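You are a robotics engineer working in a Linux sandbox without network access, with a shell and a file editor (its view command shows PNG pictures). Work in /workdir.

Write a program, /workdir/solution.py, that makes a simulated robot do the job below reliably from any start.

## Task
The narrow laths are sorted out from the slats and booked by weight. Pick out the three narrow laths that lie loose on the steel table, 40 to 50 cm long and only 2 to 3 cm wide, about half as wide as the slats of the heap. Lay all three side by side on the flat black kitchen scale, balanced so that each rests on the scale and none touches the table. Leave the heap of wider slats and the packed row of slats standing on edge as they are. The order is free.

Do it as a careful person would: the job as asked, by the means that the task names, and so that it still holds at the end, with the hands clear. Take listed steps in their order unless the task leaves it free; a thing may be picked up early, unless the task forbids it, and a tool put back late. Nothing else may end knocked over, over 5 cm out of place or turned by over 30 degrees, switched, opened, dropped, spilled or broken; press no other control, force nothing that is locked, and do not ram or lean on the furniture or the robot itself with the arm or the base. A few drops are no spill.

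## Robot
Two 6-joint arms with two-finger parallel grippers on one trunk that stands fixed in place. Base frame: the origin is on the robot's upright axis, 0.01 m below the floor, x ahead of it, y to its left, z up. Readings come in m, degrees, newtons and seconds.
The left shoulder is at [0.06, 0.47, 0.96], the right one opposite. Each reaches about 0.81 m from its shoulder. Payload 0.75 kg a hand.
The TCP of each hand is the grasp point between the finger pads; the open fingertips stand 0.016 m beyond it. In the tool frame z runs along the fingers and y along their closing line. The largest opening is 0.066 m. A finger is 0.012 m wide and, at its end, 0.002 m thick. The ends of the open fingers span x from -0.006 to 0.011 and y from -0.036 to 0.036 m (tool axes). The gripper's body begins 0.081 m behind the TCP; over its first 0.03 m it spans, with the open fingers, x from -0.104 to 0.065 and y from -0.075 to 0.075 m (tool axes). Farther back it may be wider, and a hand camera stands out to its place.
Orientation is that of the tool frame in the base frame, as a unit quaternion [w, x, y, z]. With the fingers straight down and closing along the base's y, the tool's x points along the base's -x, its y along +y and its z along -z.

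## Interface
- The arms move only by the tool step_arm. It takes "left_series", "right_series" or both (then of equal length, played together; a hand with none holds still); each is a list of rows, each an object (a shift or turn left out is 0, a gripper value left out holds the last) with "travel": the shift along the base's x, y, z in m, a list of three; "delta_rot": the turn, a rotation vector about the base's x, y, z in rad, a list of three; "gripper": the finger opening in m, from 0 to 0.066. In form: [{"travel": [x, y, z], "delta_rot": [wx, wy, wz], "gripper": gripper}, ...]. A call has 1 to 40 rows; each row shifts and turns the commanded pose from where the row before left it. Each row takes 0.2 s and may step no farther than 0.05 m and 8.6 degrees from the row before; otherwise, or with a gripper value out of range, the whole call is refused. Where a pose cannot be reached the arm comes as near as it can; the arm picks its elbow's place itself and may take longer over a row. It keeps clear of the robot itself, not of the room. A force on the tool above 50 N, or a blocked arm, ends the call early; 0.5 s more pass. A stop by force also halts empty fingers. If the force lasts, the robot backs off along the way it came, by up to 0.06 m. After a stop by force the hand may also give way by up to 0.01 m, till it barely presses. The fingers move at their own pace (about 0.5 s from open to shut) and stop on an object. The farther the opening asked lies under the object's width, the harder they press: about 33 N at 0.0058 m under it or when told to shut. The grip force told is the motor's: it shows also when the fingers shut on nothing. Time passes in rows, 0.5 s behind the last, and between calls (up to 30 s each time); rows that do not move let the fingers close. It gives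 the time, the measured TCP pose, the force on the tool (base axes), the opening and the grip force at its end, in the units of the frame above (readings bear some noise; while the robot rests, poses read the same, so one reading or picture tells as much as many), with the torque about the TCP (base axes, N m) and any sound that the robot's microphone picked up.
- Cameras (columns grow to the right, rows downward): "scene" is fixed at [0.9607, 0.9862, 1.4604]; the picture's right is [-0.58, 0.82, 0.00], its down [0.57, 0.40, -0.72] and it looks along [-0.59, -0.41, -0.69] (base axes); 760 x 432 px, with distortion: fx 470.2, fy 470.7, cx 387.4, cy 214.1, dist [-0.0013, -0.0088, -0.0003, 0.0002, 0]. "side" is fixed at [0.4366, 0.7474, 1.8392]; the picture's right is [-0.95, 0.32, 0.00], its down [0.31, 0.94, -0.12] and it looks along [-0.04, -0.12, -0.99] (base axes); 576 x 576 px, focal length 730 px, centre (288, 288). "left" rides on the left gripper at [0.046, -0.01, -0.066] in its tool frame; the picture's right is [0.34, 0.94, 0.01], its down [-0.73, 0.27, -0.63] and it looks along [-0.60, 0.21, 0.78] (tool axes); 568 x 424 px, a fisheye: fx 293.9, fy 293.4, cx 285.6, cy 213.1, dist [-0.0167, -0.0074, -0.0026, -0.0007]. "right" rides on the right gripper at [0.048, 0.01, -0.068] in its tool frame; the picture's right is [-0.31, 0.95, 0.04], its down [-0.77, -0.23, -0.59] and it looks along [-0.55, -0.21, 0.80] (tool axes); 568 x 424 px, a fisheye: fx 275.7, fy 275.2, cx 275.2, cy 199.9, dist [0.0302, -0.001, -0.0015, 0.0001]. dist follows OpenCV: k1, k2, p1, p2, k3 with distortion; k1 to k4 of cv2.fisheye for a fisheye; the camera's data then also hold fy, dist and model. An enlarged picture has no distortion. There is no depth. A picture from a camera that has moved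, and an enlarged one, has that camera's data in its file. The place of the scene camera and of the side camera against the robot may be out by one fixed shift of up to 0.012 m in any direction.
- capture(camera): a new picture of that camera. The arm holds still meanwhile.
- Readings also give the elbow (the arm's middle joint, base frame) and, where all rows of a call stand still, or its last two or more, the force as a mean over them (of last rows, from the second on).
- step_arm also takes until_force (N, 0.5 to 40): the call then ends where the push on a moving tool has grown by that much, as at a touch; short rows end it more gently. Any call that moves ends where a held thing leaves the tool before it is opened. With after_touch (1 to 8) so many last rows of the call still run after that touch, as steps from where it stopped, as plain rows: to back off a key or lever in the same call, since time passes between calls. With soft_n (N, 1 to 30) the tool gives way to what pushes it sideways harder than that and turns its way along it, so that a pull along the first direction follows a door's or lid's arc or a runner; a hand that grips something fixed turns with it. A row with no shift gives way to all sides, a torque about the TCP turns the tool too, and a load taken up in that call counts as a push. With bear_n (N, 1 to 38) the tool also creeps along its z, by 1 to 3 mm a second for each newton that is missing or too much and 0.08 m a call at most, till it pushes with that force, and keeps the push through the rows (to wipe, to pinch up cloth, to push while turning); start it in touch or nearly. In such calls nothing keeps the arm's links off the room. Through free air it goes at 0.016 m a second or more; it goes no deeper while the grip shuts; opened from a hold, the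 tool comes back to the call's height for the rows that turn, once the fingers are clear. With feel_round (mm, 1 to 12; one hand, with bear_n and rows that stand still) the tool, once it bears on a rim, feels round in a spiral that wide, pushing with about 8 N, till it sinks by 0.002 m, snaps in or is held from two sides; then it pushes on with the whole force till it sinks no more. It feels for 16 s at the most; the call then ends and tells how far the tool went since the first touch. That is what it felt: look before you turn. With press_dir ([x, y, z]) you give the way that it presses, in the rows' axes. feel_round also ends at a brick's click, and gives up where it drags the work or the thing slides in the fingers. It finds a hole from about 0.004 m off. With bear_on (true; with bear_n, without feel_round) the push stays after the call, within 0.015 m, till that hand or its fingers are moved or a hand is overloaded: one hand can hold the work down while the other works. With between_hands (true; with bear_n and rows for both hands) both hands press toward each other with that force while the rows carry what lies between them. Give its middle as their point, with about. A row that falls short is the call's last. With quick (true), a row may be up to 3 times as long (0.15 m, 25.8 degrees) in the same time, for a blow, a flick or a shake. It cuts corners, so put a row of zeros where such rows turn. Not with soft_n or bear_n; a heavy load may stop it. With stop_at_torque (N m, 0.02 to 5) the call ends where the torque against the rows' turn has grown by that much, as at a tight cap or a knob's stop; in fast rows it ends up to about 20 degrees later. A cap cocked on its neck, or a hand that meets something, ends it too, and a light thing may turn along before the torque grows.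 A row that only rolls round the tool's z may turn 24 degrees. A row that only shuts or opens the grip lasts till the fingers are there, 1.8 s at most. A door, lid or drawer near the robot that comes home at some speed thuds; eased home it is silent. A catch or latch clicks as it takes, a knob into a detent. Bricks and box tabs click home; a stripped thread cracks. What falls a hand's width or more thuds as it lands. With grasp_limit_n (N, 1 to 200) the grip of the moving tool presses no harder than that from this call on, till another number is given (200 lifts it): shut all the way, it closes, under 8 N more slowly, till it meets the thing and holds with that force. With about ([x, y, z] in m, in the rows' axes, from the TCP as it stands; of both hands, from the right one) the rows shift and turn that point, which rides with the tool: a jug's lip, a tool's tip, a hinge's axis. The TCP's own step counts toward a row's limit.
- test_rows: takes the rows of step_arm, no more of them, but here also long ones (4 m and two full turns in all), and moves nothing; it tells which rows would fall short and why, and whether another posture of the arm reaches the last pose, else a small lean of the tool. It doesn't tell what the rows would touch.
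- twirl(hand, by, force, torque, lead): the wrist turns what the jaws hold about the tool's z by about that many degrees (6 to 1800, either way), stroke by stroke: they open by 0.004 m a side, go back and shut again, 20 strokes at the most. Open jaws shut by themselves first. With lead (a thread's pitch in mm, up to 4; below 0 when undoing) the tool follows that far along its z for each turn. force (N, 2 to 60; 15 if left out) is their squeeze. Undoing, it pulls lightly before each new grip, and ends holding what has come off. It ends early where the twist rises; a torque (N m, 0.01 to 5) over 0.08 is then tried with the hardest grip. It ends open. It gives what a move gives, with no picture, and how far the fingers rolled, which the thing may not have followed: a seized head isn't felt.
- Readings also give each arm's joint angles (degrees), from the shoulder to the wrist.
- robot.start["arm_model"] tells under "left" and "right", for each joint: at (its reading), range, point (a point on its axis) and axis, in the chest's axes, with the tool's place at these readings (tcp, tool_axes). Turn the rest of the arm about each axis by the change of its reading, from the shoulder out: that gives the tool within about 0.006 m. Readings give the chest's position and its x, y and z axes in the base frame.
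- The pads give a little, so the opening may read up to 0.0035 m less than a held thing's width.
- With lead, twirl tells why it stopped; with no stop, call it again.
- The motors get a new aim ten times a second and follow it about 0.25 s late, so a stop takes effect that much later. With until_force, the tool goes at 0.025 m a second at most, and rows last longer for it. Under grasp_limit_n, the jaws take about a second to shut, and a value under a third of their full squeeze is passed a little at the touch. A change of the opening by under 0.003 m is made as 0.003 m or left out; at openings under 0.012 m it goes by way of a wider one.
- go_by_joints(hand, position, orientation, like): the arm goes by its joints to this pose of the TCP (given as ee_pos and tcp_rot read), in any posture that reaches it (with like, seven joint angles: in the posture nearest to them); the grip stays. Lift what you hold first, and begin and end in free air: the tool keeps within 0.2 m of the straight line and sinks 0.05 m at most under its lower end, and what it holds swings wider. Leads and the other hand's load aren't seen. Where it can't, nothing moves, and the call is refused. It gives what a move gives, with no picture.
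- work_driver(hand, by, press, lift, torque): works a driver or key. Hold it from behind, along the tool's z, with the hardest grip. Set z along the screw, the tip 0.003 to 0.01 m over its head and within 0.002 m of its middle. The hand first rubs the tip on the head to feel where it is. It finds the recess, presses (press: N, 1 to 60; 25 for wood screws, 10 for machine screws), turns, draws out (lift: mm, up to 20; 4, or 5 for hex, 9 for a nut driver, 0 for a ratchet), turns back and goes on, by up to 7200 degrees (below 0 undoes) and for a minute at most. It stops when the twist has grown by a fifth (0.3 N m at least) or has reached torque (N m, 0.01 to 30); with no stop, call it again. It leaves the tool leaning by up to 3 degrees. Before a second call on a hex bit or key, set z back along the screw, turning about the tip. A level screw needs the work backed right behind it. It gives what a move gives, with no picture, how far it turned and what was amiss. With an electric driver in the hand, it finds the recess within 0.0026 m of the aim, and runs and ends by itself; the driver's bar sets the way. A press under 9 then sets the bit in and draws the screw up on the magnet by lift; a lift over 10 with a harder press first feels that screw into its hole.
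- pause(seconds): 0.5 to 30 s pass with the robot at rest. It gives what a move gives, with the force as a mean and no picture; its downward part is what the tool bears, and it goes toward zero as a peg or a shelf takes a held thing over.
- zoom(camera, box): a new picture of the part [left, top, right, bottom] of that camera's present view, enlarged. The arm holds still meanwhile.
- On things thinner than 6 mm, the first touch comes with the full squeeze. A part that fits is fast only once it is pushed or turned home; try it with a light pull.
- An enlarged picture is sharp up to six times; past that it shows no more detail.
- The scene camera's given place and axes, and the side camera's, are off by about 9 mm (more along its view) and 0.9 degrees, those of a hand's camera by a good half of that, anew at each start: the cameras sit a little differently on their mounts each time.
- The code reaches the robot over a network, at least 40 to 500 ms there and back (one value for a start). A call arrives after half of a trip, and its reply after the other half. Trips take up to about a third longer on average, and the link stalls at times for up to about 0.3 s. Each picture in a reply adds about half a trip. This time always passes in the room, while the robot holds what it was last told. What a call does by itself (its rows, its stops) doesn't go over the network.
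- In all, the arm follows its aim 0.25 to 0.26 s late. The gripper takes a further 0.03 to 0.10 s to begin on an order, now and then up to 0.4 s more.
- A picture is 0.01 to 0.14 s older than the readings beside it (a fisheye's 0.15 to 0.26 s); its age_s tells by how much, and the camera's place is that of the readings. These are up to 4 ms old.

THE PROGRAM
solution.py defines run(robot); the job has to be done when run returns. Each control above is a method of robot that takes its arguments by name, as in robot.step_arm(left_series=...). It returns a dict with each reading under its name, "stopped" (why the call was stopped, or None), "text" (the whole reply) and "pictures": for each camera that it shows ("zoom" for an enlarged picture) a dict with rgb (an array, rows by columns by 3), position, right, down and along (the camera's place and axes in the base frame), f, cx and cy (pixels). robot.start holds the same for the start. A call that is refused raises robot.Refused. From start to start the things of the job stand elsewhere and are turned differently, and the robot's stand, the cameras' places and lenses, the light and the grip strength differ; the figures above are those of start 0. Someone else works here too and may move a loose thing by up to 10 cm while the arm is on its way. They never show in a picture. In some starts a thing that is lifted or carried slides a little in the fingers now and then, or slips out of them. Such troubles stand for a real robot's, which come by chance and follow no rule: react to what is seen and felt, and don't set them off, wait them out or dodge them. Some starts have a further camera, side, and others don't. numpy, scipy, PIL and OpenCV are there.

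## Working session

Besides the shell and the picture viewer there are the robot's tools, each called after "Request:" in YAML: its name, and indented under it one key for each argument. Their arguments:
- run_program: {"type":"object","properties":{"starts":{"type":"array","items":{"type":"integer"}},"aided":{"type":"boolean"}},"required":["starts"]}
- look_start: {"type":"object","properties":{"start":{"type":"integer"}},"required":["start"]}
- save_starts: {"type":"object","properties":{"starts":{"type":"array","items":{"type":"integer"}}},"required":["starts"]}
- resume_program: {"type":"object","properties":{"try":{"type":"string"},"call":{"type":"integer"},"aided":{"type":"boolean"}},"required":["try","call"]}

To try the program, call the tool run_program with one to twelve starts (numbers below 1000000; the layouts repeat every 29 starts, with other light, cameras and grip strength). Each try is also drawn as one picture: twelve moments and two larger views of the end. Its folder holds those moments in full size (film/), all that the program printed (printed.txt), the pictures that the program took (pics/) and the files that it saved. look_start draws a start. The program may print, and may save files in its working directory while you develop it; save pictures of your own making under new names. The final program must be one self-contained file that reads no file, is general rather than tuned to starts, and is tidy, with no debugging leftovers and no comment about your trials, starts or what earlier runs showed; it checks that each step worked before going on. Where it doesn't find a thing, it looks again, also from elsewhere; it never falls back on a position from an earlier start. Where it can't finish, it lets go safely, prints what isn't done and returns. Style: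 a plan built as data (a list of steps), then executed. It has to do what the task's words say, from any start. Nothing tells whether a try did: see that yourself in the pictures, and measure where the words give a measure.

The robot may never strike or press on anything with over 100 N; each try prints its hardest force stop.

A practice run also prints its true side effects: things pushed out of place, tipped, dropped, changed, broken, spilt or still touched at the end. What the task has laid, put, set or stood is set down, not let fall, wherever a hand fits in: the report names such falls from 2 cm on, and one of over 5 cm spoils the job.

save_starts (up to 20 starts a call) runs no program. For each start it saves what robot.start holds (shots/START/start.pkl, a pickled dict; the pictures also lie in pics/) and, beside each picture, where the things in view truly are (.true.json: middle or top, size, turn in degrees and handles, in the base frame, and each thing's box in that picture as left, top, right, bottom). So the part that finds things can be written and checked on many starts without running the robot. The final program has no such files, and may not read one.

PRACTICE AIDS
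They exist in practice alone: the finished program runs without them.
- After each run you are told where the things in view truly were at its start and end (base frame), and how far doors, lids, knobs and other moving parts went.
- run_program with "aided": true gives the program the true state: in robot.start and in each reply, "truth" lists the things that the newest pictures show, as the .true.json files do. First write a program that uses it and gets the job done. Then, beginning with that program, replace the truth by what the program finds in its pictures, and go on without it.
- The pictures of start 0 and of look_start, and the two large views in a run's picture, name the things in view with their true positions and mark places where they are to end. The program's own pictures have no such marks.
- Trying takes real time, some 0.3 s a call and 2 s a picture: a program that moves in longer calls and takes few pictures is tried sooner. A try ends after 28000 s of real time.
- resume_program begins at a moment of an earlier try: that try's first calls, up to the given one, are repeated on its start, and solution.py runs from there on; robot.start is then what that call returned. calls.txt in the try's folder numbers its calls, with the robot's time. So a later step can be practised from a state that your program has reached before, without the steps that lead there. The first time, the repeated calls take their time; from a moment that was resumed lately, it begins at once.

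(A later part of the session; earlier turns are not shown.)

```bash
cd /workdir && mkdir -p dev && cat > dev/common.py <<'E'
import pickle, json, glob, os, numpy as np, cv2
def load(s):
    d=pickle.load(open(f'/workdir/shots/{s}/start.pkl','rb'))
    th={}
    for c in d['pictures']:
        f=f'/workdir/shots/{s}/pics/000_{c}.true.json'
        for t in json.load(open(f))['things']:
            th[(t['name'],tuple(t.get('centre',t.get('top',[]))))]=t
    return d,list(th.values())
E
python3 -c "
import sys; sys.path.insert(0,'dev')
from common import *
for s in range(40):
    d,th=load(s)
    print(s,list(d['pictures']),d['left_ee_pos'],d['right_ee_pos'],d['pictures']['scene']['position'],d['pictures']['scene']['along'], d['pictures']['scene']['f'],d['pictures']['scene']['rgb'].shape)
    if 'side' in d['pictures']: print('    side',d['pictures']['side']['position'],d['pictures']['side']['along'])
    for t in th:
        if t['name'] in('narrow lath','kitchen scale'): print('    ',t['name'],t['centre'],t['size'],t['yaw'],t['tilt'],t['foot_top_z'])
    print('    ',set(t['name'] for t in th))
"
```

```text
0 ['scene', 'right', 'left', 'side'] [0.3088, 0.4436, 1.0308] [0.2878, 0.0242, 0.9608] [0.9607 0.9862 1.4604] [-0.5899 -0.4149 -0.6927] 470.2 (432, 760, 3)
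    side [0.4366 0.7474 1.8392] [-0.0385 -0.1157 -0.9925]
     narrow lath [0.298, 0.81, 0.801] [0.406, 0.022, 0.021] 47.0 0 [0.789, 0.814]
     kitchen scale [0.445, 0.724, 0.798] [0.17, 0.22, 0.018] -41.0 0 [0.789, 0.807]
     narrow lath [0.52, 0.636, 0.801] [0.405, 0.028, 0.022] 49.0 0 [0.789, 0.812]
     narrow lath [0.558, 0.575, 0.798] [0.5, 0.028, 0.017] 51.0 0 [0.789, 0.807]
     {'narrow lath', 'kitchen scale tare button', 'kitchen scale', 'wood splinter', 'stacked slat', 'wood crumb'}
1 ['scene', 'right', 'left', 'side'] [0.2781, 0.7595, 1.004] [0.2804, -0.0725, 1.0388] [1.1836 0.3771 1.6095] [-0.681  -0.0655 -0.7294] 559.2 (432, 760, 3)
    side [0.5292 0.4603 1.8632] [-0.0923 -0.1858 -0.9782]
     narrow lath [0.562, 0.292, 0.782] [0.406, 0.022, 0.021] -10.0 0 [0.772, 0.793]
     kitchen scale [0.585, 0.144, 0.781] [0.17, 0.22, 0.018] -94.0 0 [0.772, 0.79]
     narrow lath [0.536, 0.01, 0.783] [0.405, 0.028, 0.022] 0.0 0 [0.772, 0.794]
     narrow lath [0.536, -0.051, 0.78] [0.5, 0.028, 0.017] -1.0 0 [0.772, 0.789]
     {'narrow lath', 'short wooden slat', 'kitchen scale', 'stacked slat', 'short wide slat'}
2 ['scene', 'right', 'left', 'side'] [0.372, 0.19, 1.0151] [0.3359, -0.1131, 1.0048] [1.0676 0.1634 1.5173] [-0.6281 -0.1342 -0.7665] 498.3 (432, 760, 3)
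    side [0.3191 0.2505 1.6619] [ 0.1917 -0.2442 -0.9506]
     narrow lath [0.592, 0.24, 0.788] [0.406, 0.022, 0.021] -9.0 0 [0.777, 0.799]
     kitchen scale [0.593, 0.11, 0.786] [0.17, 0.22, 0.018] -87.0 0 [0.777, 0.795]
     narrow lath [0.553, -0.019, 0.789] [0.405, 0.028, 0.022] 176.0 0 [0.777, 0.8]
     narrow lath [0.538, -0.083, 0.786] [0.5, 0.028, 0.017] -5.0 0 [0.777, 0.795]
     {'narrow lath', 'kitchen scale tare button', 'kitchen scale', 'wood splinter', 'stacked slat', 'wood crumb'}
3 ['scene', 'right', 'left', 'side'] [0.3436, 0.3579, 1.0076] [0.2899, 0.0053, 0.9919] [ 0.8579 -0.4764  1.7352] [-0.3409  0.6024 -0.7217] 593.6 (432, 760, 3)
    side [0.7702 0.2493 1.6782] [-0.3324  0.0186 -0.943 ]
     narrow lath [0.516, 0.479, 0.791] [0.406, 0.022, 0.021] -13.0 0 [0.781, 0.802]
     kitchen scale [0.529, 0.321, 0.79] [0.17, 0.22, 0.018] -86.0 0 [0.781, 0.799]
     narrow lath [0.494, 0.172, 0.792] [0.405, 0.028, 0.022] -9.0 0 [0.781, 0.803]
     narrow lath [0.471, 0.107, 0.789] [0.5, 0.028, 0.017] -6.0 0 [0.781, 0.798]
     {'narrow lath', 'wooden slat', 'kitchen scale tare button', 'kitchen scale', 'wood splinter', 'stacked slat', 'wood crumb'}
4 ['scene', 'right', 'left', 'side'] [0.2928, 0.4564, 1.0586] [0.285, 0.0506, 0.9461] [0.5751 0.8375 1.4919] [-0.1307 -0.6669 -0.7336] 512.6 (432, 760, 3)
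    side [0.7765 0.1807 1.6643] [-0.3397  0.1217 -0.9326]
     narrow lath [0.546, 0.497, 0.787] [0.406, 0.022, 0.021] 11.0 0 [0.777, 0.798]
     kitchen scale [0.577, 0.349, 0.786] [0.17, 0.22, 0.018] -82.0 0 [0.777, 0.795]
     narrow lath [0.537, 0.217, 0.788] [0.405, 0.028, 0.022] 178.0 0 [0.777, 0.799]
     narrow lath [0.511, 0.165, 0.785] [0.5, 0.028, 0.017] -3.0 0 [0.777, 0.794]
     {'narrow lath', 'wooden slat', 'kitchen scale tare button', 'kitchen scale', 'wood splinter', 'stacked slat', 'wood crumb'}
5 ['scene', 'right', 'left', 'side'] [0.4154, 0.7684, 0.9859] [0.3242, -0.1428, 1.0237] [ 0.8292 -0.5468  1.43  ] [-0.3747  0.6518 -0.6594] 395.2 (432, 760, 3)
    side [0.6832 0.271  1.9268] [-0.1506 -0.0118 -0.9885]
     narrow lath [0.586, 0.179, 0.789] [0.406, 0.022, 0.021] 15.0 0 [0.778, 0.799]
     kitchen scale [0.587, 0.013, 0.787] [0.17, 0.22, 0.018] -95.0 0 [0.778, 0.796]
     narrow lath [0.563, -0.119, 0.789] [0.405, 0.028, 0.022] -3.0 0 [0.778, 0.8]
     narrow lath [0.546, -0.186, 0.787] [0.5, 0.028, 0.017] -178.0 0 [0.778, 0.795]
     {'narrow lath', 'short wooden slat', 'kitchen scale', 'stacked slat', 'short wide slat'}
6 ['scene', 'right', 'left', 'side'] [0.3733, 0.188, 1.0248] [0.324, -0.1428, 0.9988] [ 1.0028 -0.1476  1.5328] [-0.5604  0.1937 -0.8053] 476.0 (432, 760, 3)
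    side [0.3022 0.0687 1.6872] [ 0.2439 -0.0442 -0.9688]
     narrow lath [0.562, 0.203, 0.782] [0.406, 0.022, 0.021] -17.0 0 [0.771, 0.793]
     kitchen scale [0.578, 0.032, 0.78] [0.17, 0.22, 0.018] -95.0 0 [0.771, 0.789]
     narrow lath [0.548, -0.088, 0.782] [0.405, 0.028, 0.022] 176.0 0 [0.771, 0.793]
     narrow lath [0.528, -0.147, 0.78] [0.5, 0.028, 0.017] -2.0 0 [0.771, 0.788]
     {'narrow lath', 'kitchen scale tare button', 'kitchen scale', 'stacked slat', 'wood crumb'}
7 ['scene', 'right', 'left', 'side'] [0.3237, 0.1434, 1.0028] [0.3232, -0.1448, 1.0155] [ 0.9686 -0.2789  1.5526] [-0.4933  0.2678 -0.8276] 470.2 (432, 760, 3)
    side [0.7384 0.2745 2.0443] [-0.1788 -0.2518 -0.9511]
     narrow lath [0.597, 0.163, 0.792] [0.406, 0.022, 0.021] -25.0 0 [0.781, 0.803]
     kitchen scale [0.597, 0.007, 0.79] [0.17, 0.22, 0.018] -101.0 0 [0.781, 0.799]
     narrow lath [0.558, -0.126, 0.792] [0.405, 0.028, 0.022] 176.0 0 [0.781, 0.804]
     narrow lath [0.538, -0.184, 0.79] [0.5, 0.028, 0.017] -6.0 0 [0.781, 0.798]
     {'narrow lath', 'kitchen scale tare button', 'kitchen scale', 'wood splinter', 'stacked slat', 'wood crumb'}
8 ['scene', 'right', 'left', 'side'] [0.4419, 0.3501, 1.0559] [0.3506, -0.0495, 1.0292] [1.2694 0.6564 1.6331] [-0.6218 -0.4661 -0.6294] 587.7 (432, 760, 3)
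    side [0.7432 0.1819 1.6982] [-0.2582 -0.0349 -0.9655]
     narrow lath [0.565, 0.296, 0.784] [0.406, 0.022, 0.021] 7.0 0 [0.773, 0.795]
     kitchen scale [0.593, 0.152, 0.782] [0.17, 0.22, 0.018] -95.0 0 [0.773, 0.791]
     narrow lath [0.56, 0.026, 0.784] [0.405, 0.028, 0.022] 1.0 0 [0.773, 0.795]
     narrow lath [0.534, -0.041, 0.782] [0.5, 0.028, 0.017] -2.0 0 [0.773, 0.79]
     {'narrow lath', 'stacked slat', 'kitchen scale'}
9 ['scene', 'right', 'left', 'side'] [0.3281, 0.1325, 1.029] [0.3356, -0.1132, 1.0218] [ 1.0166 -0.1851  1.5379] [-0.5123  0.2635 -0.8174] 407.7 (432, 760, 3)
    side [0.8528 0.3721 1.9899] [-0.2411 -0.2763 -0.9303]
     narrow lath [0.608, 0.232, 0.784] [0.406, 0.022, 0.021] 7.0 0 [0.773, 0.795]
     kitchen scale [0.63, 0.087, 0.782] [0.17, 0.22, 0.018] -94.0 0 [0.773, 0.791]
     narrow lath [0.624, -0.055, 0.784] [0.405, 0.028, 0.022] 2.0 0 [0.773, 0.795]
     narrow lath [0.608, -0.114, 0.782] [0.5, 0.028, 0.017] 4.0 0 [0.773, 0.79]
     {'narrow lath', 'kitchen scale tare button', 'kitchen scale', 'wood splinter', 'stacked slat'}
10 ['scene', 'right', 'left', 'side'] [0.3473, 0.6929, 1.0119] [0.3557, -0.2189, 1.0014] [1.2894 0.4228 1.4795] [-0.7977 -0.2106 -0.5651] 559.2 (432, 760, 3)
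    side [0.8806 0.1517 1.8212] [-0.3406  0.0352 -0.9396]
     narrow lath [0.575, 0.144, 0.795] [0.406, 0.022, 0.021] 13.0 0 [0.785, 0.806]
     kitchen scale [0.572, -0.009, 0.794] [0.17, 0.22, 0.018] -90.0 0 [0.785, 0.803]
     narrow lath [0.54, -0.141, 0.796] [0.405, 0.028, 0.022] -4.0 0 [0.785, 0.807]
     narrow lath [0.513, -0.188, 0.793] [0.5, 0.028, 0.017] -5.0 0 [0.785, 0.802]
     {'narrow lath', 'short wooden slat', 'kitchen scale', 'stacked slat', 'short wide slat'}
11 ['scene', 'right', 'left', 'side'] [0.3181, 0.1574, 1.0617] [0.3193, -0.1528, 1.0195] [ 1.1861 -0.1162  1.3843] [-0.7457  0.1882 -0.6391] 454.9 (432, 760, 3)
    side [0.5933 0.1901 1.7038] [-0.0829 -0.2144 -0.9732]
     narrow lath [0.589, 0.213, 0.794] [0.406, 0.022, 0.021] -1.0 0 [0.782, 0.807]
     kitchen scale [0.613, 0.074, 0.791] [0.17, 0.22, 0.018] -94.0 0 [0.782, 0.8]
     narrow lath [0.606, -0.075, 0.794] [0.405, 0.028, 0.022] 2.0 0 [0.782, 0.805]
     narrow lath [0.583, -0.124, 0.791] [0.5, 0.028, 0.017] 2.0 0 [0.782, 0.8]
     {'narrow lath', 'kitchen scale tare button', 'kitchen scale', 'wood splinter', 'stacked slat'}
12 ['scene', 'right', 'left', 'side'] [0.2835, 0.0621, 1.0586] [0.3012, -0.1873, 1.0772] [0.8441 0.529  1.3895] [-0.4148 -0.6883 -0.5952] 545.8 (432, 760, 3)
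    side [0.562  0.0791 1.7168] [-0.0977 -0.1761 -0.9795]
     narrow lath [0.568, 0.125, 0.79] [0.406, 0.022, 0.021] 10.0 0 [0.779, 0.801]
     kitchen scale [0.57, -0.036, 0.788] [0.17, 0.22, 0.018] -89.0 0 [0.779, 0.797]
     narrow lath [0.558, -0.164, 0.791] [0.405, 0.028, 0.022] -4.0 0 [0.779, 0.802]
     narrow lath [0.53, -0.226, 0.788] [0.5, 0.028, 0.017] -1.0 0 [0.779, 0.797]
     {'narrow lath', 'kitchen scale tare button', 'kitchen scale', 'wood splinter', 'stacked slat'}
13 ['scene', 'right', 'left', 'side'] [0.3063, 0.7357, 0.9866] [0.3318, -0.1234, 1.0214] [1.3099 0.512  1.4392] [-0.8013 -0.2348 -0.5503] 564.8 (432, 760, 3)
    side [0.7645 0.2001 1.849 ] [-0.2545 -0.008  -0.967 ]
     narrow lath [0.573, 0.235, 0.786] [0.406, 0.022, 0.021] -1.0 0 [0.775, 0.796]
     kitchen scale [0.596, 0.083, 0.784] [0.17, 0.22, 0.018] -81.0 0 [0.775, 0.793]
     narrow lath [0.579, -0.04, 0.786] [0.405, 0.028, 0.022] 4.0 0 [0.775, 0.797]
     narrow lath [0.564, -0.101, 0.784] [0.5, 0.028, 0.017] 4.0 0 [0.775, 0.792]
     {'narrow lath', 'short wooden slat', 'kitchen scale', 'stacked slat', 'short wide slat'}
14 ['scene', 'right', 'left', 'side'] [0.377, 0.1809, 0.9873] [0.3391, -0.1003, 0.999] [1.2075 0.2214 1.3636] [-0.7574 -0.2391 -0.6076] 505.0 (432, 760, 3)
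    side [0.5264 0.0126 1.7087] [ 0.0752  0.0034 -0.9972]
     narrow lath [0.608, 0.224, 0.784] [0.406, 0.022, 0.021] -7.0 0 [0.773, 0.794]
     kitchen scale [0.619, 0.077, 0.782] [0.17, 0.22, 0.018] -90.0 0 [0.773, 0.791]
     narrow lath [0.595, -0.063, 0.784] [0.405, 0.028, 0.022] 2.0 0 [0.773, 0.795]
     narrow lath [0.584, -0.11, 0.782] [0.5, 0.028, 0.017] 1.0 0 [0.773, 0.79]
     {'narrow lath', 'kitchen scale tare button', 'kitchen scale', 'wood splinter', 'stacked slat', 'wood crumb'}
15 ['scene', 'right', 'left', 'side'] [0.4559, 0.2992, 0.9981] [0.2814, -0.07, 1.0635] [ 0.9873 -0.3726  1.4258] [-0.5295  0.501  -0.6845] 452.0 (432, 760, 3)
    side [0.7852 0.0924 1.7258] [-0.2584 -0.0082 -0.966 ]
     narrow lath [0.598, 0.261, 0.8] [0.406, 0.022, 0.021] -16.0 0 [0.789, 0.811]
     kitchen scale [0.613, 0.094, 0.798] [0.17, 0.22, 0.018] -80.0 0 [0.789, 0.807]
     narrow lath [0.617, -0.035, 0.8] [0.405, 0.028, 0.022] 6.0 0 [0.789, 0.811]
     narrow lath [0.588, -0.089, 0.798] [0.5, 0.028, 0.017] 3.0 0 [0.789, 0.806]
     {'narrow lath', 'wood splinter', 'stacked slat', 'kitchen scale'}
16 ['scene', 'right', 'left', 'side'] [0.3164, 0.1607, 1.0683] [0.3229, -0.1463, 1.064] [ 0.6777 -0.42    1.547 ] [-0.2444  0.5356 -0.8084] 465.7 (432, 760, 3)
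    side [0.683  0.2913 1.6918] [-0.2131 -0.3287 -0.9201]
     narrow lath [0.56, 0.222, 0.798] [0.406, 0.022, 0.021] 17.0 0 [0.787, 0.808]
     kitchen scale [0.592, 0.062, 0.796] [0.17, 0.22, 0.018] -99.0 0 [0.787, 0.805]
     narrow lath [0.563, -0.078, 0.798] [0.405, 0.028, 0.022] 1.0 0 [0.787, 0.809]
     narrow lath [0.542, -0.127, 0.796] [0.5, 0.028, 0.017] 2.0 0 [0.787, 0.804]
     {'narrow lath', 'kitchen scale tare button', 'kitchen scale', 'wood splinter', 'stacked slat'}
17 ['scene', 'right', 'left', 'side'] [0.3359, 0.1124, 1.0482] [0.3336, -0.1184, 0.9983] [1.1892 0.0049 1.3417] [-0.8213 -0.0176 -0.5702] 564.8 (432, 760, 3)
    side [ 0.672  -0.1818  1.6868] [-0.2033  0.1662 -0.9649]
     narrow lath [0.563, 0.172, 0.799] [0.406, 0.022, 0.021] -8.0 0 [0.789, 0.81]
     kitchen scale [0.569, 0.027, 0.798] [0.17, 0.22, 0.018] -93.0 0 [0.789, 0.807]
     narrow lath [0.54, -0.1, 0.8] [0.405, 0.028, 0.022] 3.0 0 [0.789, 0.811]
     narrow lath [0.516, -0.166, 0.797] [0.5, 0.028, 0.017] -2.0 0 [0.789, 0.806]
     {'narrow lath', 'kitchen scale tare button', 'kitchen scale', 'wood splinter', 'stacked slat', 'wood crumb'}
18 ['scene', 'right', 'left', 'side'] [0.3651, 0.2043, 1.0454] [0.3834, -0.1663, 0.9867] [0.9709 0.4985 1.4486] [-0.5229 -0.5329 -0.6653] 542.7 (432, 760, 3)
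    side [ 0.6655 -0.0146  1.7116] [-0.177   0.0186 -0.984 ]
     narrow lath [0.556, 0.248, 0.796] [0.406, 0.022, 0.021] 21.0 0 [0.785, 0.807]
     kitchen scale [0.599, 0.099, 0.794] [0.17, 0.22, 0.018] -82.0 0 [0.785, 0.803]
     narrow lath [0.572, -0.04, 0.796] [0.405, 0.028, 0.022] 3.0 0 [0.785, 0.807]
     narrow lath [0.556, -0.1, 0.794] [0.5, 0.028, 0.017] 3.0 0 [0.785, 0.802]
     {'narrow lath', 'kitchen scale tare button', 'kitchen scale', 'wood splinter', 'stacked slat', 'wood crumb'}
19 ['scene', 'right', 'left', 'side'] [0.2843, -0.0525, 0.9586] [0.3939, -0.4169, 1.0085] [0.8897 0.1782 1.4095] [-0.538  -0.6408 -0.5477] 587.7 (432, 760, 3)
    side [ 0.4165 -0.2928  2.1523] [ 0.0616 -0.1355 -0.9889]
     narrow lath [0.65, -0.359, 0.8] [0.406, 0.022, 0.021] -51.0 0 [0.789, 0.811]
     kitchen scale [0.573, -0.486, 0.798] [0.17, 0.22, 0.018] -127.0 0 [0.789, 0.807]
     narrow lath [0.484, -0.574, 0.801] [0.405, 0.028, 0.022] -44.0 0 [0.789, 0.812]
     narrow lath [0.414, -0.608, 0.798] [0.5, 0.028, 0.017] 141.0 0 [0.789, 0.807]
     {'narrow lath', 'wooden slat', 'kitchen scale tare button', 'kitchen scale', 'wood splinter', 'stacked slat', 'wood crumb'}
20 ['scene', 'right', 'left', 'side'] [0.3519, 0.2266, 1.0486] [0.3287, -0.1318, 1.018] [1.0027 0.2718 1.5758] [-0.533  -0.2594 -0.8053] 489.3 (432, 760, 3)
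    side [0.6646 0.2477 2.0717] [-0.0791 -0.1693 -0.9824]
     narrow lath [0.575, 0.25, 0.798] [0.406, 0.022, 0.021] -9.0 0 [0.787, 0.808]
     kitchen scale [0.611, 0.083, 0.796] [0.17, 0.22, 0.018] -83.0 0 [0.787, 0.805]
     narrow lath [0.597, -0.038, 0.798] [0.405, 0.028, 0.022] 5.0 0 [0.787, 0.809]
     narrow lath [0.579, -0.101, 0.796] [0.5, 0.028, 0.017] 5.0 0 [0.787, 0.804]
     {'narrow lath', 'stacked slat', 'wood crumb', 'kitchen scale'}
21 ['scene', 'right', 'left', 'side'] [0.3684, 0.1986, 1.0444] [0.3286, -0.133, 0.9909] [1.1038 0.26   1.4598] [-0.6478 -0.3024 -0.6992] 506.7 (432, 760, 3)
    side [ 0.9496 -0.0694  1.9985] [-0.3285  0.0843 -0.9407]
     narrow lath [0.596, 0.196, 0.794] [0.406, 0.022, 0.021] 8.0 0 [0.783, 0.804]
     kitchen scale [0.617, 0.06, 0.792] [0.17, 0.22, 0.018] -78.0 0 [0.783, 0.801]
     narrow lath [0.559, -0.087, 0.794] [0.405, 0.028, 0.022] 0.0 0 [0.783, 0.805]
     narrow lath [0.565, -0.138, 0.792] [0.5, 0.028, 0.017] 0.0 0 [0.783, 0.8]
     {'narrow lath', 'kitchen scale tare button', 'kitchen scale', 'wood splinter', 'stacked slat', 'wood crumb'}
22 ['scene', 'right', 'left', 'side'] [0.331, 0.7094, 0.9598] [0.3216, -0.1484, 1.008] [ 1.2128 -0.0631  1.5582] [-0.6455  0.2011 -0.7368] 541.2 (432, 760, 3)
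    side [0.9032 0.3709 1.8311] [-0.4186 -0.1171 -0.9006]
     narrow lath [0.574, 0.177, 0.791] [0.406, 0.022, 0.021] 0.0 0 [0.78, 0.801]
     kitchen scale [0.619, 0.031, 0.789] [0.17, 0.22, 0.018] -100.0 0 [0.78, 0.798]
     narrow lath [0.586, -0.102, 0.791] [0.405, 0.028, 0.022] 0.0 0 [0.78, 0.802]
     narrow lath [0.569, -0.164, 0.789] [0.5, 0.028, 0.017] 1.0 0 [0.78, 0.797]
     {'narrow lath', 'short wooden slat', 'kitchen scale', 'stacked slat', 'short wide slat'}
23 ['scene', 'right', 'left', 'side'] [0.3534, 0.2243, 1.0748] [0.3975, -0.127, 0.9709] [ 0.7516 -0.4663  1.4153] [-0.3278  0.6716 -0.6644] 513.6 (432, 760, 3)
    side [0.6425 0.3404 1.6897] [-0.1519 -0.3255 -0.9333]
     narrow lath [0.576, 0.305, 0.785] [0.406, 0.022, 0.021] 17.0 0 [0.774, 0.796]
     kitchen scale [0.599, 0.148, 0.783] [0.17, 0.22, 0.018] -81.0 0 [0.774, 0.792]
     narrow lath [0.569, 0.012, 0.785] [0.405, 0.028, 0.022] -3.0 0 [0.774, 0.796]
     narrow lath [0.54, -0.043, 0.783] [0.5, 0.028, 0.017] 0.0 0 [0.774, 0.791]
     {'narrow lath', 'wooden slat', 'kitchen scale tare button', 'kitchen scale', 'wood splinter', 'stacked slat', 'wood crumb'}
24 ['scene', 'right', 'left', 'side'] [0.2949, 0.748, 1.0279] [0.3455, -0.079, 1.0204] [1.4818 0.3817 1.8428] [-0.7059 -0.0564 -0.7061] 581.9 (432, 760, 3)
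    side [0.7131 0.1689 1.8673] [-0.2693  0.033  -0.9625]
     narrow lath [0.586, 0.266, 0.797] [0.406, 0.022, 0.021] 20.0 0 [0.786, 0.808]
     kitchen scale [0.599, 0.125, 0.795] [0.17, 0.22, 0.018] -76.0 0 [0.786, 0.804]
     narrow lath [0.591, -0.029, 0.798] [0.405, 0.028, 0.022] 4.0 0 [0.786, 0.809]
     narrow lath [0.562, -0.078, 0.795] [0.5, 0.028, 0.017] 2.0 0 [0.786, 0.804]
     {'narrow lath', 'short wooden slat', 'kitchen scale', 'stacked slat', 'short wide slat'}
25 ['scene', 'right', 'left', 'side'] [0.3711, 0.396, 1.0071] [0.3499, -0.0514, 1.0174] [0.7883 0.727  1.4147] [-0.346  -0.6599 -0.6669] 502.3 (432, 760, 3)
    side [0.6385 0.1254 1.7039] [-0.1582  0.0554 -0.9858]
     narrow lath [0.563, 0.402, 0.793] [0.406, 0.022, 0.021] -5.0 0 [0.781, 0.805]
     kitchen scale [0.583, 0.245, 0.79] [0.17, 0.22, 0.018] -102.0 0 [0.781, 0.799]
     narrow lath [0.547, 0.115, 0.792] [0.405, 0.028, 0.022] -2.0 0 [0.781, 0.803]
     narrow lath [0.508, 0.059, 0.79] [0.5, 0.028, 0.017] -6.0 0 [0.781, 0.798]
     {'narrow lath', 'kitchen scale tare button', 'kitchen scale', 'wood splinter', 'stacked slat', 'wood crumb'}
26 ['scene', 'right', 'left', 'side'] [0.3219, 0.7204, 0.973] [0.3746, -0.1857, 1.018] [ 0.1152 -0.1434  1.686 ] [ 0.4327  0.214  -0.8758] 581.9 (432, 760, 3)
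    side [0.7741 0.1793 1.8755] [-0.2269 -0.0242 -0.9736]
     narrow lath [0.585, 0.21, 0.793] [0.406, 0.022, 0.021] 21.0 0 [0.783, 0.804]
     kitchen scale [0.627, 0.043, 0.792] [0.17, 0.22, 0.018] -81.0 0 [0.783, 0.801]
     narrow lath [0.629, -0.078, 0.794] [0.405, 0.028, 0.022] 7.0 0 [0.783, 0.805]
     narrow lath [0.605, -0.141, 0.791] [0.5, 0.028, 0.017] 7.0 0 [0.783, 0.8]
     {'narrow lath', 'short wooden slat', 'kitchen scale', 'stacked slat', 'short wide slat'}
27 ['scene', 'right', 'left', 'side'] [0.328, 0.1344, 1.056] [0.3066, -0.1784, 1.0859] [ 0.9604 -0.5406  1.3341] [-0.5279  0.6125 -0.5884] 495.3 (432, 760, 3)
    side [0.7903 0.3131 2.0214] [-0.2327 -0.2946 -0.9269]
     narrow lath [0.587, 0.167, 0.798] [0.406, 0.022, 0.021] 11.0 0 [0.788, 0.809]
     kitchen scale [0.607, 0.023, 0.797] [0.17, 0.22, 0.018] -85.0 0 [0.788, 0.806]
     narrow lath [0.587, -0.117, 0.799] [0.405, 0.028, 0.022] -2.0 0 [0.788, 0.81]
     narrow lath [0.558, -0.178, 0.796] [0.5, 0.028, 0.017] -2.0 0 [0.788, 0.805]
     {'narrow lath', 'kitchen scale tare button', 'kitchen scale', 'wood splinter', 'stacked slat'}
28 ['scene', 'right', 'left', 'side'] [0.3249, 0.1398, 1.0012] [0.2692, -0.1088, 1.0688] [ 0.6891 -0.6057  1.371 ] [-0.2747  0.7413 -0.6123] 486.4 (432, 760, 3)
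    side [ 0.7625 -0.0513  1.6964] [-0.2666  0.0459 -0.9627]
     narrow lath [0.557, 0.19, 0.797] [0.406, 0.022, 0.021] -17.0 0 [0.787, 0.808]
     kitchen scale [0.58, 0.036, 0.796] [0.17, 0.22, 0.018] -94.0 0 [0.787, 0.805]
     narrow lath [0.554, -0.105, 0.798] [0.405, 0.028, 0.022] -4.0 0 [0.787, 0.809]
     narrow lath [0.52, -0.157, 0.795] [0.5, 0.028, 0.017] -3.0 0 [0.787, 0.804]
     {'narrow lath', 'kitchen scale tare button', 'kitchen scale', 'wood splinter', 'stacked slat', 'wood crumb'}
29 ['scene', 'right', 'left', 'side'] [0.3858, 0.4065, 1.0122] [0.2897, 0.0087, 1.0404] [0.9742 0.5119 1.6546] [-0.5629 -0.0433 -0.8254] 489.7 (432, 760, 3)
    side [0.0696 0.6872 1.8244] [ 0.3342 -0.0331 -0.9419]
     narrow lath [0.298, 0.81, 0.801] [0.406, 0.022, 0.021] 47.0 0 [0.789, 0.814]
     kitchen scale [0.445, 0.724, 0.798] [0.17, 0.22, 0.018] -41.0 0 [0.789, 0.807]
     narrow lath [0.52, 0.636, 0.801] [0.405, 0.028, 0.022] 49.0 0 [0.789, 0.812]
     narrow lath [0.558, 0.575, 0.798] [0.5, 0.028, 0.017] 51.0 0 [0.789, 0.807]
     {'narrow lath', 'wooden slat', 'kitchen scale tare button', 'kitchen scale', 'wood splinter', 'wood crumb'}
30 ['scene', 'right', 'left', 'side'] [0.451, 0.2811, 0.9767] [0.2834, -0.0615, 1.0638] [ 0.753  -0.4959  1.3857] [-0.3338  0.6986 -0.6329] 500.9 (432, 760, 3)
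    side [0.8433 0.1101 1.6644] [-0.3887  0.008  -0.9213]
     narrow lath [0.562, 0.292, 0.782] [0.406, 0.022, 0.021] -10.0 0 [0.772, 0.793]
     kitchen scale [0.585, 0.144, 0.781] [0.17, 0.22, 0.018] -94.0 0 [0.772, 0.79]
     narrow lath [0.536, 0.01, 0.783] [0.405, 0.028, 0.022] 0.0 0 [0.772, 0.794]
     narrow lath [0.536, -0.051, 0.78] [0.5, 0.028, 0.017] -1.0 0 [0.772, 0.789]
     {'narrow lath', 'kitchen scale', 'wood splinter', 'stacked slat', 'wood crumb'}
31 ['scene', 'right', 'left', 'side'] [0.3122, 0.1676, 1.0802] [0.3389, -0.1024, 1.0027] [0.8882 0.4573 1.5256] [-0.4132 -0.4697 -0.7801] 487.9 (432, 760, 3)
    side [0.5691 0.3713 2.0284] [-0.0298 -0.2645 -0.9639]
     narrow lath [0.592, 0.24, 0.788] [0.406, 0.022, 0.021] -9.0 0 [0.777, 0.799]
     kitchen scale [0.593, 0.11, 0.786] [0.17, 0.22, 0.018] -87.0 0 [0.777, 0.795]
     narrow lath [0.553, -0.019, 0.789] [0.405, 0.028, 0.022] 176.0 0 [0.777, 0.8]
     narrow lath [0.538, -0.083, 0.786] [0.5, 0.028, 0.017] -5.0 0 [0.777, 0.795]
     {'narrow lath', 'wooden slat', 'kitchen scale tare button', 'kitchen scale', 'wood splinter', 'stacked slat', 'wood crumb'}
32 ['scene', 'right', 'left', 'side'] [0.3458, 0.4629, 1.0201] [0.2854, 0.0494, 0.9512] [ 0.7588 -0.1665  1.5533] [-0.3813  0.4277 -0.8196] 471.8 (432, 760, 3)
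    side [0.5313 0.3887 1.7197] [-0.0592 -0.156  -0.986 ]
     narrow lath [0.516, 0.479, 0.791] [0.406, 0.022, 0.021] -13.0 0 [0.781, 0.802]
     kitchen scale [0.529, 0.321, 0.79] [0.17, 0.22, 0.018] -86.0 0 [0.781, 0.799]
     narrow lath [0.494, 0.172, 0.792] [0.405, 0.028, 0.022] -9.0 0 [0.781, 0.803]
     narrow lath [0.471, 0.107, 0.789] [0.5, 0.028, 0.017] -6.0 0 [0.781, 0.798]
     {'narrow lath', 'kitchen scale', 'wood splinter', 'stacked slat', 'wood crumb'}
33 ['scene', 'right', 'left', 'side'] [0.3547, 0.4441, 1.0682] [0.2889, 0.0105, 0.9471] [1.1248 0.8796 1.6922] [-0.5384 -0.4991 -0.679 ] 564.8 (432, 760, 3)
    side [0.6303 0.4106 1.7098] [-0.2014 -0.1702 -0.9646]
     narrow lath [0.546, 0.497, 0.787] [0.406, 0.022, 0.021] 11.0 0 [0.777, 0.798]
     kitchen scale [0.577, 0.349, 0.786] [0.17, 0.22, 0.018] -82.0 0 [0.777, 0.795]
     narrow lath [0.537, 0.217, 0.788] [0.405, 0.028, 0.022] 178.0 0 [0.777, 0.799]
     narrow lath [0.511, 0.165, 0.785] [0.5, 0.028, 0.017] -3.0 0 [0.777, 0.794]
     {'narrow lath', 'wooden slat', 'kitchen scale tare button', 'kitchen scale', 'wood splinter', 'stacked slat', 'wood crumb'}
34 ['scene', 'right', 'left', 'side'] [0.396, 0.1335, 0.9701] [0.4524, -0.2756, 0.9786] [ 1.081  -0.1031  1.5015] [-0.6358  0.086  -0.7671] 511.2 (432, 760, 3)
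    side [0.5109 0.4032 1.9894] [ 0.011  -0.3447 -0.9386]
     narrow lath [0.586, 0.179, 0.789] [0.406, 0.022, 0.021] 15.0 0 [0.778, 0.799]
     kitchen scale [0.587, 0.013, 0.787] [0.17, 0.22, 0.018] -95.0 0 [0.778, 0.796]
     narrow lath [0.563, -0.119, 0.789] [0.405, 0.028, 0.022] -3.0 0 [0.778, 0.8]
     narrow lath [0.546, -0.186, 0.787] [0.5, 0.028, 0.017] -178.0 0 [0.778, 0.795]
     {'narrow lath', 'wooden slat', 'kitchen scale tare button', 'kitchen scale', 'wood splinter', 'stacked slat', 'wood crumb'}
35 ['scene', 'right', 'left', 'side'] [0.3362, 0.11, 1.0081] [0.3908, -0.2138, 0.9709] [ 0.8488 -0.5772  1.3   ] [-0.44    0.7057 -0.5553] 507.0 (432, 760, 3)
    side [0.6524 0.2093 1.6727] [-0.2111 -0.2487 -0.9453]
     narrow lath [0.562, 0.203, 0.782] [0.406, 0.022, 0.021] -17.0 0 [0.771, 0.793]
     kitchen scale [0.578, 0.032, 0.78] [0.17, 0.22, 0.018] -95.0 0 [0.771, 0.789]
     narrow lath [0.548, -0.088, 0.782] [0.405, 0.028, 0.022] 176.0 0 [0.771, 0.793]
     narrow lath [0.528, -0.147, 0.78] [0.5, 0.028, 0.017] -2.0 0 [0.771, 0.788]
     {'narrow lath', 'wooden slat', 'kitchen scale tare button', 'kitchen scale', 'wood splinter', 'stacked slat', 'wood crumb'}
36 ['scene', 'right', 'left', 'side'] [0.3423, 0.7017, 1.0648] [0.3676, -0.1991, 1.0212] [0.5785 0.8999 1.6409] [-0.1413 -0.6645 -0.7338] 458.5 (432, 760, 3)
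    side [0.637  0.208  1.9042] [-0.13   -0.0217 -0.9913]
     narrow lath [0.597, 0.163, 0.792] [0.406, 0.022, 0.021] -25.0 0 [0.781, 0.803]
     kitchen scale [0.597, 0.007, 0.79] [0.17, 0.22, 0.018] -101.0 0 [0.781, 0.799]
     narrow lath [0.558, -0.126, 0.792] [0.405, 0.028, 0.022] 176.0 0 [0.781, 0.804]
     narrow lath [0.538, -0.184, 0.79] [0.5, 0.028, 0.017] -6.0 0 [0.781, 0.798]
     {'narrow lath', 'short wooden slat', 'kitchen scale tare button', 'kitchen scale', 'stacked slat', 'short wide slat'}
37 ['scene', 'right', 'left', 'side'] [0.4128, 0.3067, 1.0427] [0.2843, -0.058, 1.0267] [ 1.1384 -0.1934  1.3397] [-0.7263  0.3417 -0.5965] 532.3 (432, 760, 3)
    side [0.662  0.0301 1.7091] [-0.1725  0.0794 -0.9818]
     narrow lath [0.564, 0.296, 0.784] [0.406, 0.022, 0.021] 7.0 0 [0.773, 0.795]
     kitchen scale [0.593, 0.152, 0.782] [0.17, 0.22, 0.018] -95.0 0 [0.773, 0.791]
     narrow lath [0.56, 0.026, 0.784] [0.405, 0.028, 0.022] 1.0 0 [0.773, 0.795]
     narrow lath [0.534, -0.041, 0.782] [0.5, 0.028, 0.017] -2.0 0 [0.773, 0.79]
     {'narrow lath', 'stacked slat', 'wood crumb', 'kitchen scale'}
38 ['scene', 'right', 'left', 'side'] [0.3104, 0.7332, 0.9984] [0.3285, -0.1319, 1.0357] [ 0.7779 -0.4117  1.5331] [-0.2977  0.521  -0.8   ] 455.6 (432, 760, 3)
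    side [0.6608 0.3768 1.8888] [-0.2082 -0.0906 -0.9739]
     narrow lath [0.608, 0.232, 0.784] [0.406, 0.022, 0.021] 7.0 0 [0.773, 0.795]
     kitchen scale [0.63, 0.087, 0.782] [0.17, 0.22, 0.018] -94.0 0 [0.773, 0.791]
     narrow lath [0.624, -0.055, 0.784] [0.405, 0.028, 0.022] 2.0 0 [0.773, 0.795]
     narrow lath [0.608, -0.114, 0.782] [0.5, 0.028, 0.017] 4.0 0 [0.773, 0.79]
     {'narrow lath', 'short wooden slat', 'kitchen scale', 'stacked slat', 'short wide slat'}
39 ['scene', 'right', 'left', 'side'] [0.4292, 0.7566, 1.0097] [0.3621, -0.2088, 1.0104] [1.2854 0.087  1.5564] [-0.7191  0.1207 -0.6843] 581.9 (432, 760, 3)
    side [0.6843 0.2719 1.9109] [-0.1868 -0.3044 -0.9341]
     narrow lath [0.575, 0.144, 0.795] [0.406, 0.022, 0.021] 13.0 0 [0.785, 0.806]
     kitchen scale [0.572, -0.009, 0.794] [0.17, 0.22, 0.018] -90.0 0 [0.785, 0.803]
     narrow lath [0.54, -0.141, 0.796] [0.405, 0.028, 0.022] -4.0 0 [0.785, 0.807]
     narrow lath [0.513, -0.188, 0.793] [0.5, 0.028, 0.017] -5.0 0 [0.785, 0.802]
     {'narrow lath', 'short wooden slat', 'kitchen scale', 'stacked slat', 'short wide slat'}
```

```bash
cd /workdir && python3 -c "
import sys; sys.path.insert(0,'dev')
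from common import *
for k in range(3):
    ims=[]
    for s in range(k*12,k*12+12):
        d,th=load(s)
        im=d['pictures']['scene']['rgb'][:,:,::-1].copy()
        im=cv2.resize(im,(608,346),interpolation=cv2.INTER_AREA)
        cv2.putText(im,str(s),(5,25),0,0.9,(0,255,255),2)
        ims.append(im)
    cv2.imwrite(f'dev/m_scene{k}.png',np.vstack([np.hstack(ims[i*3:i*3+3]) for i in range(4)]))
"
```

```text
(no output)
```

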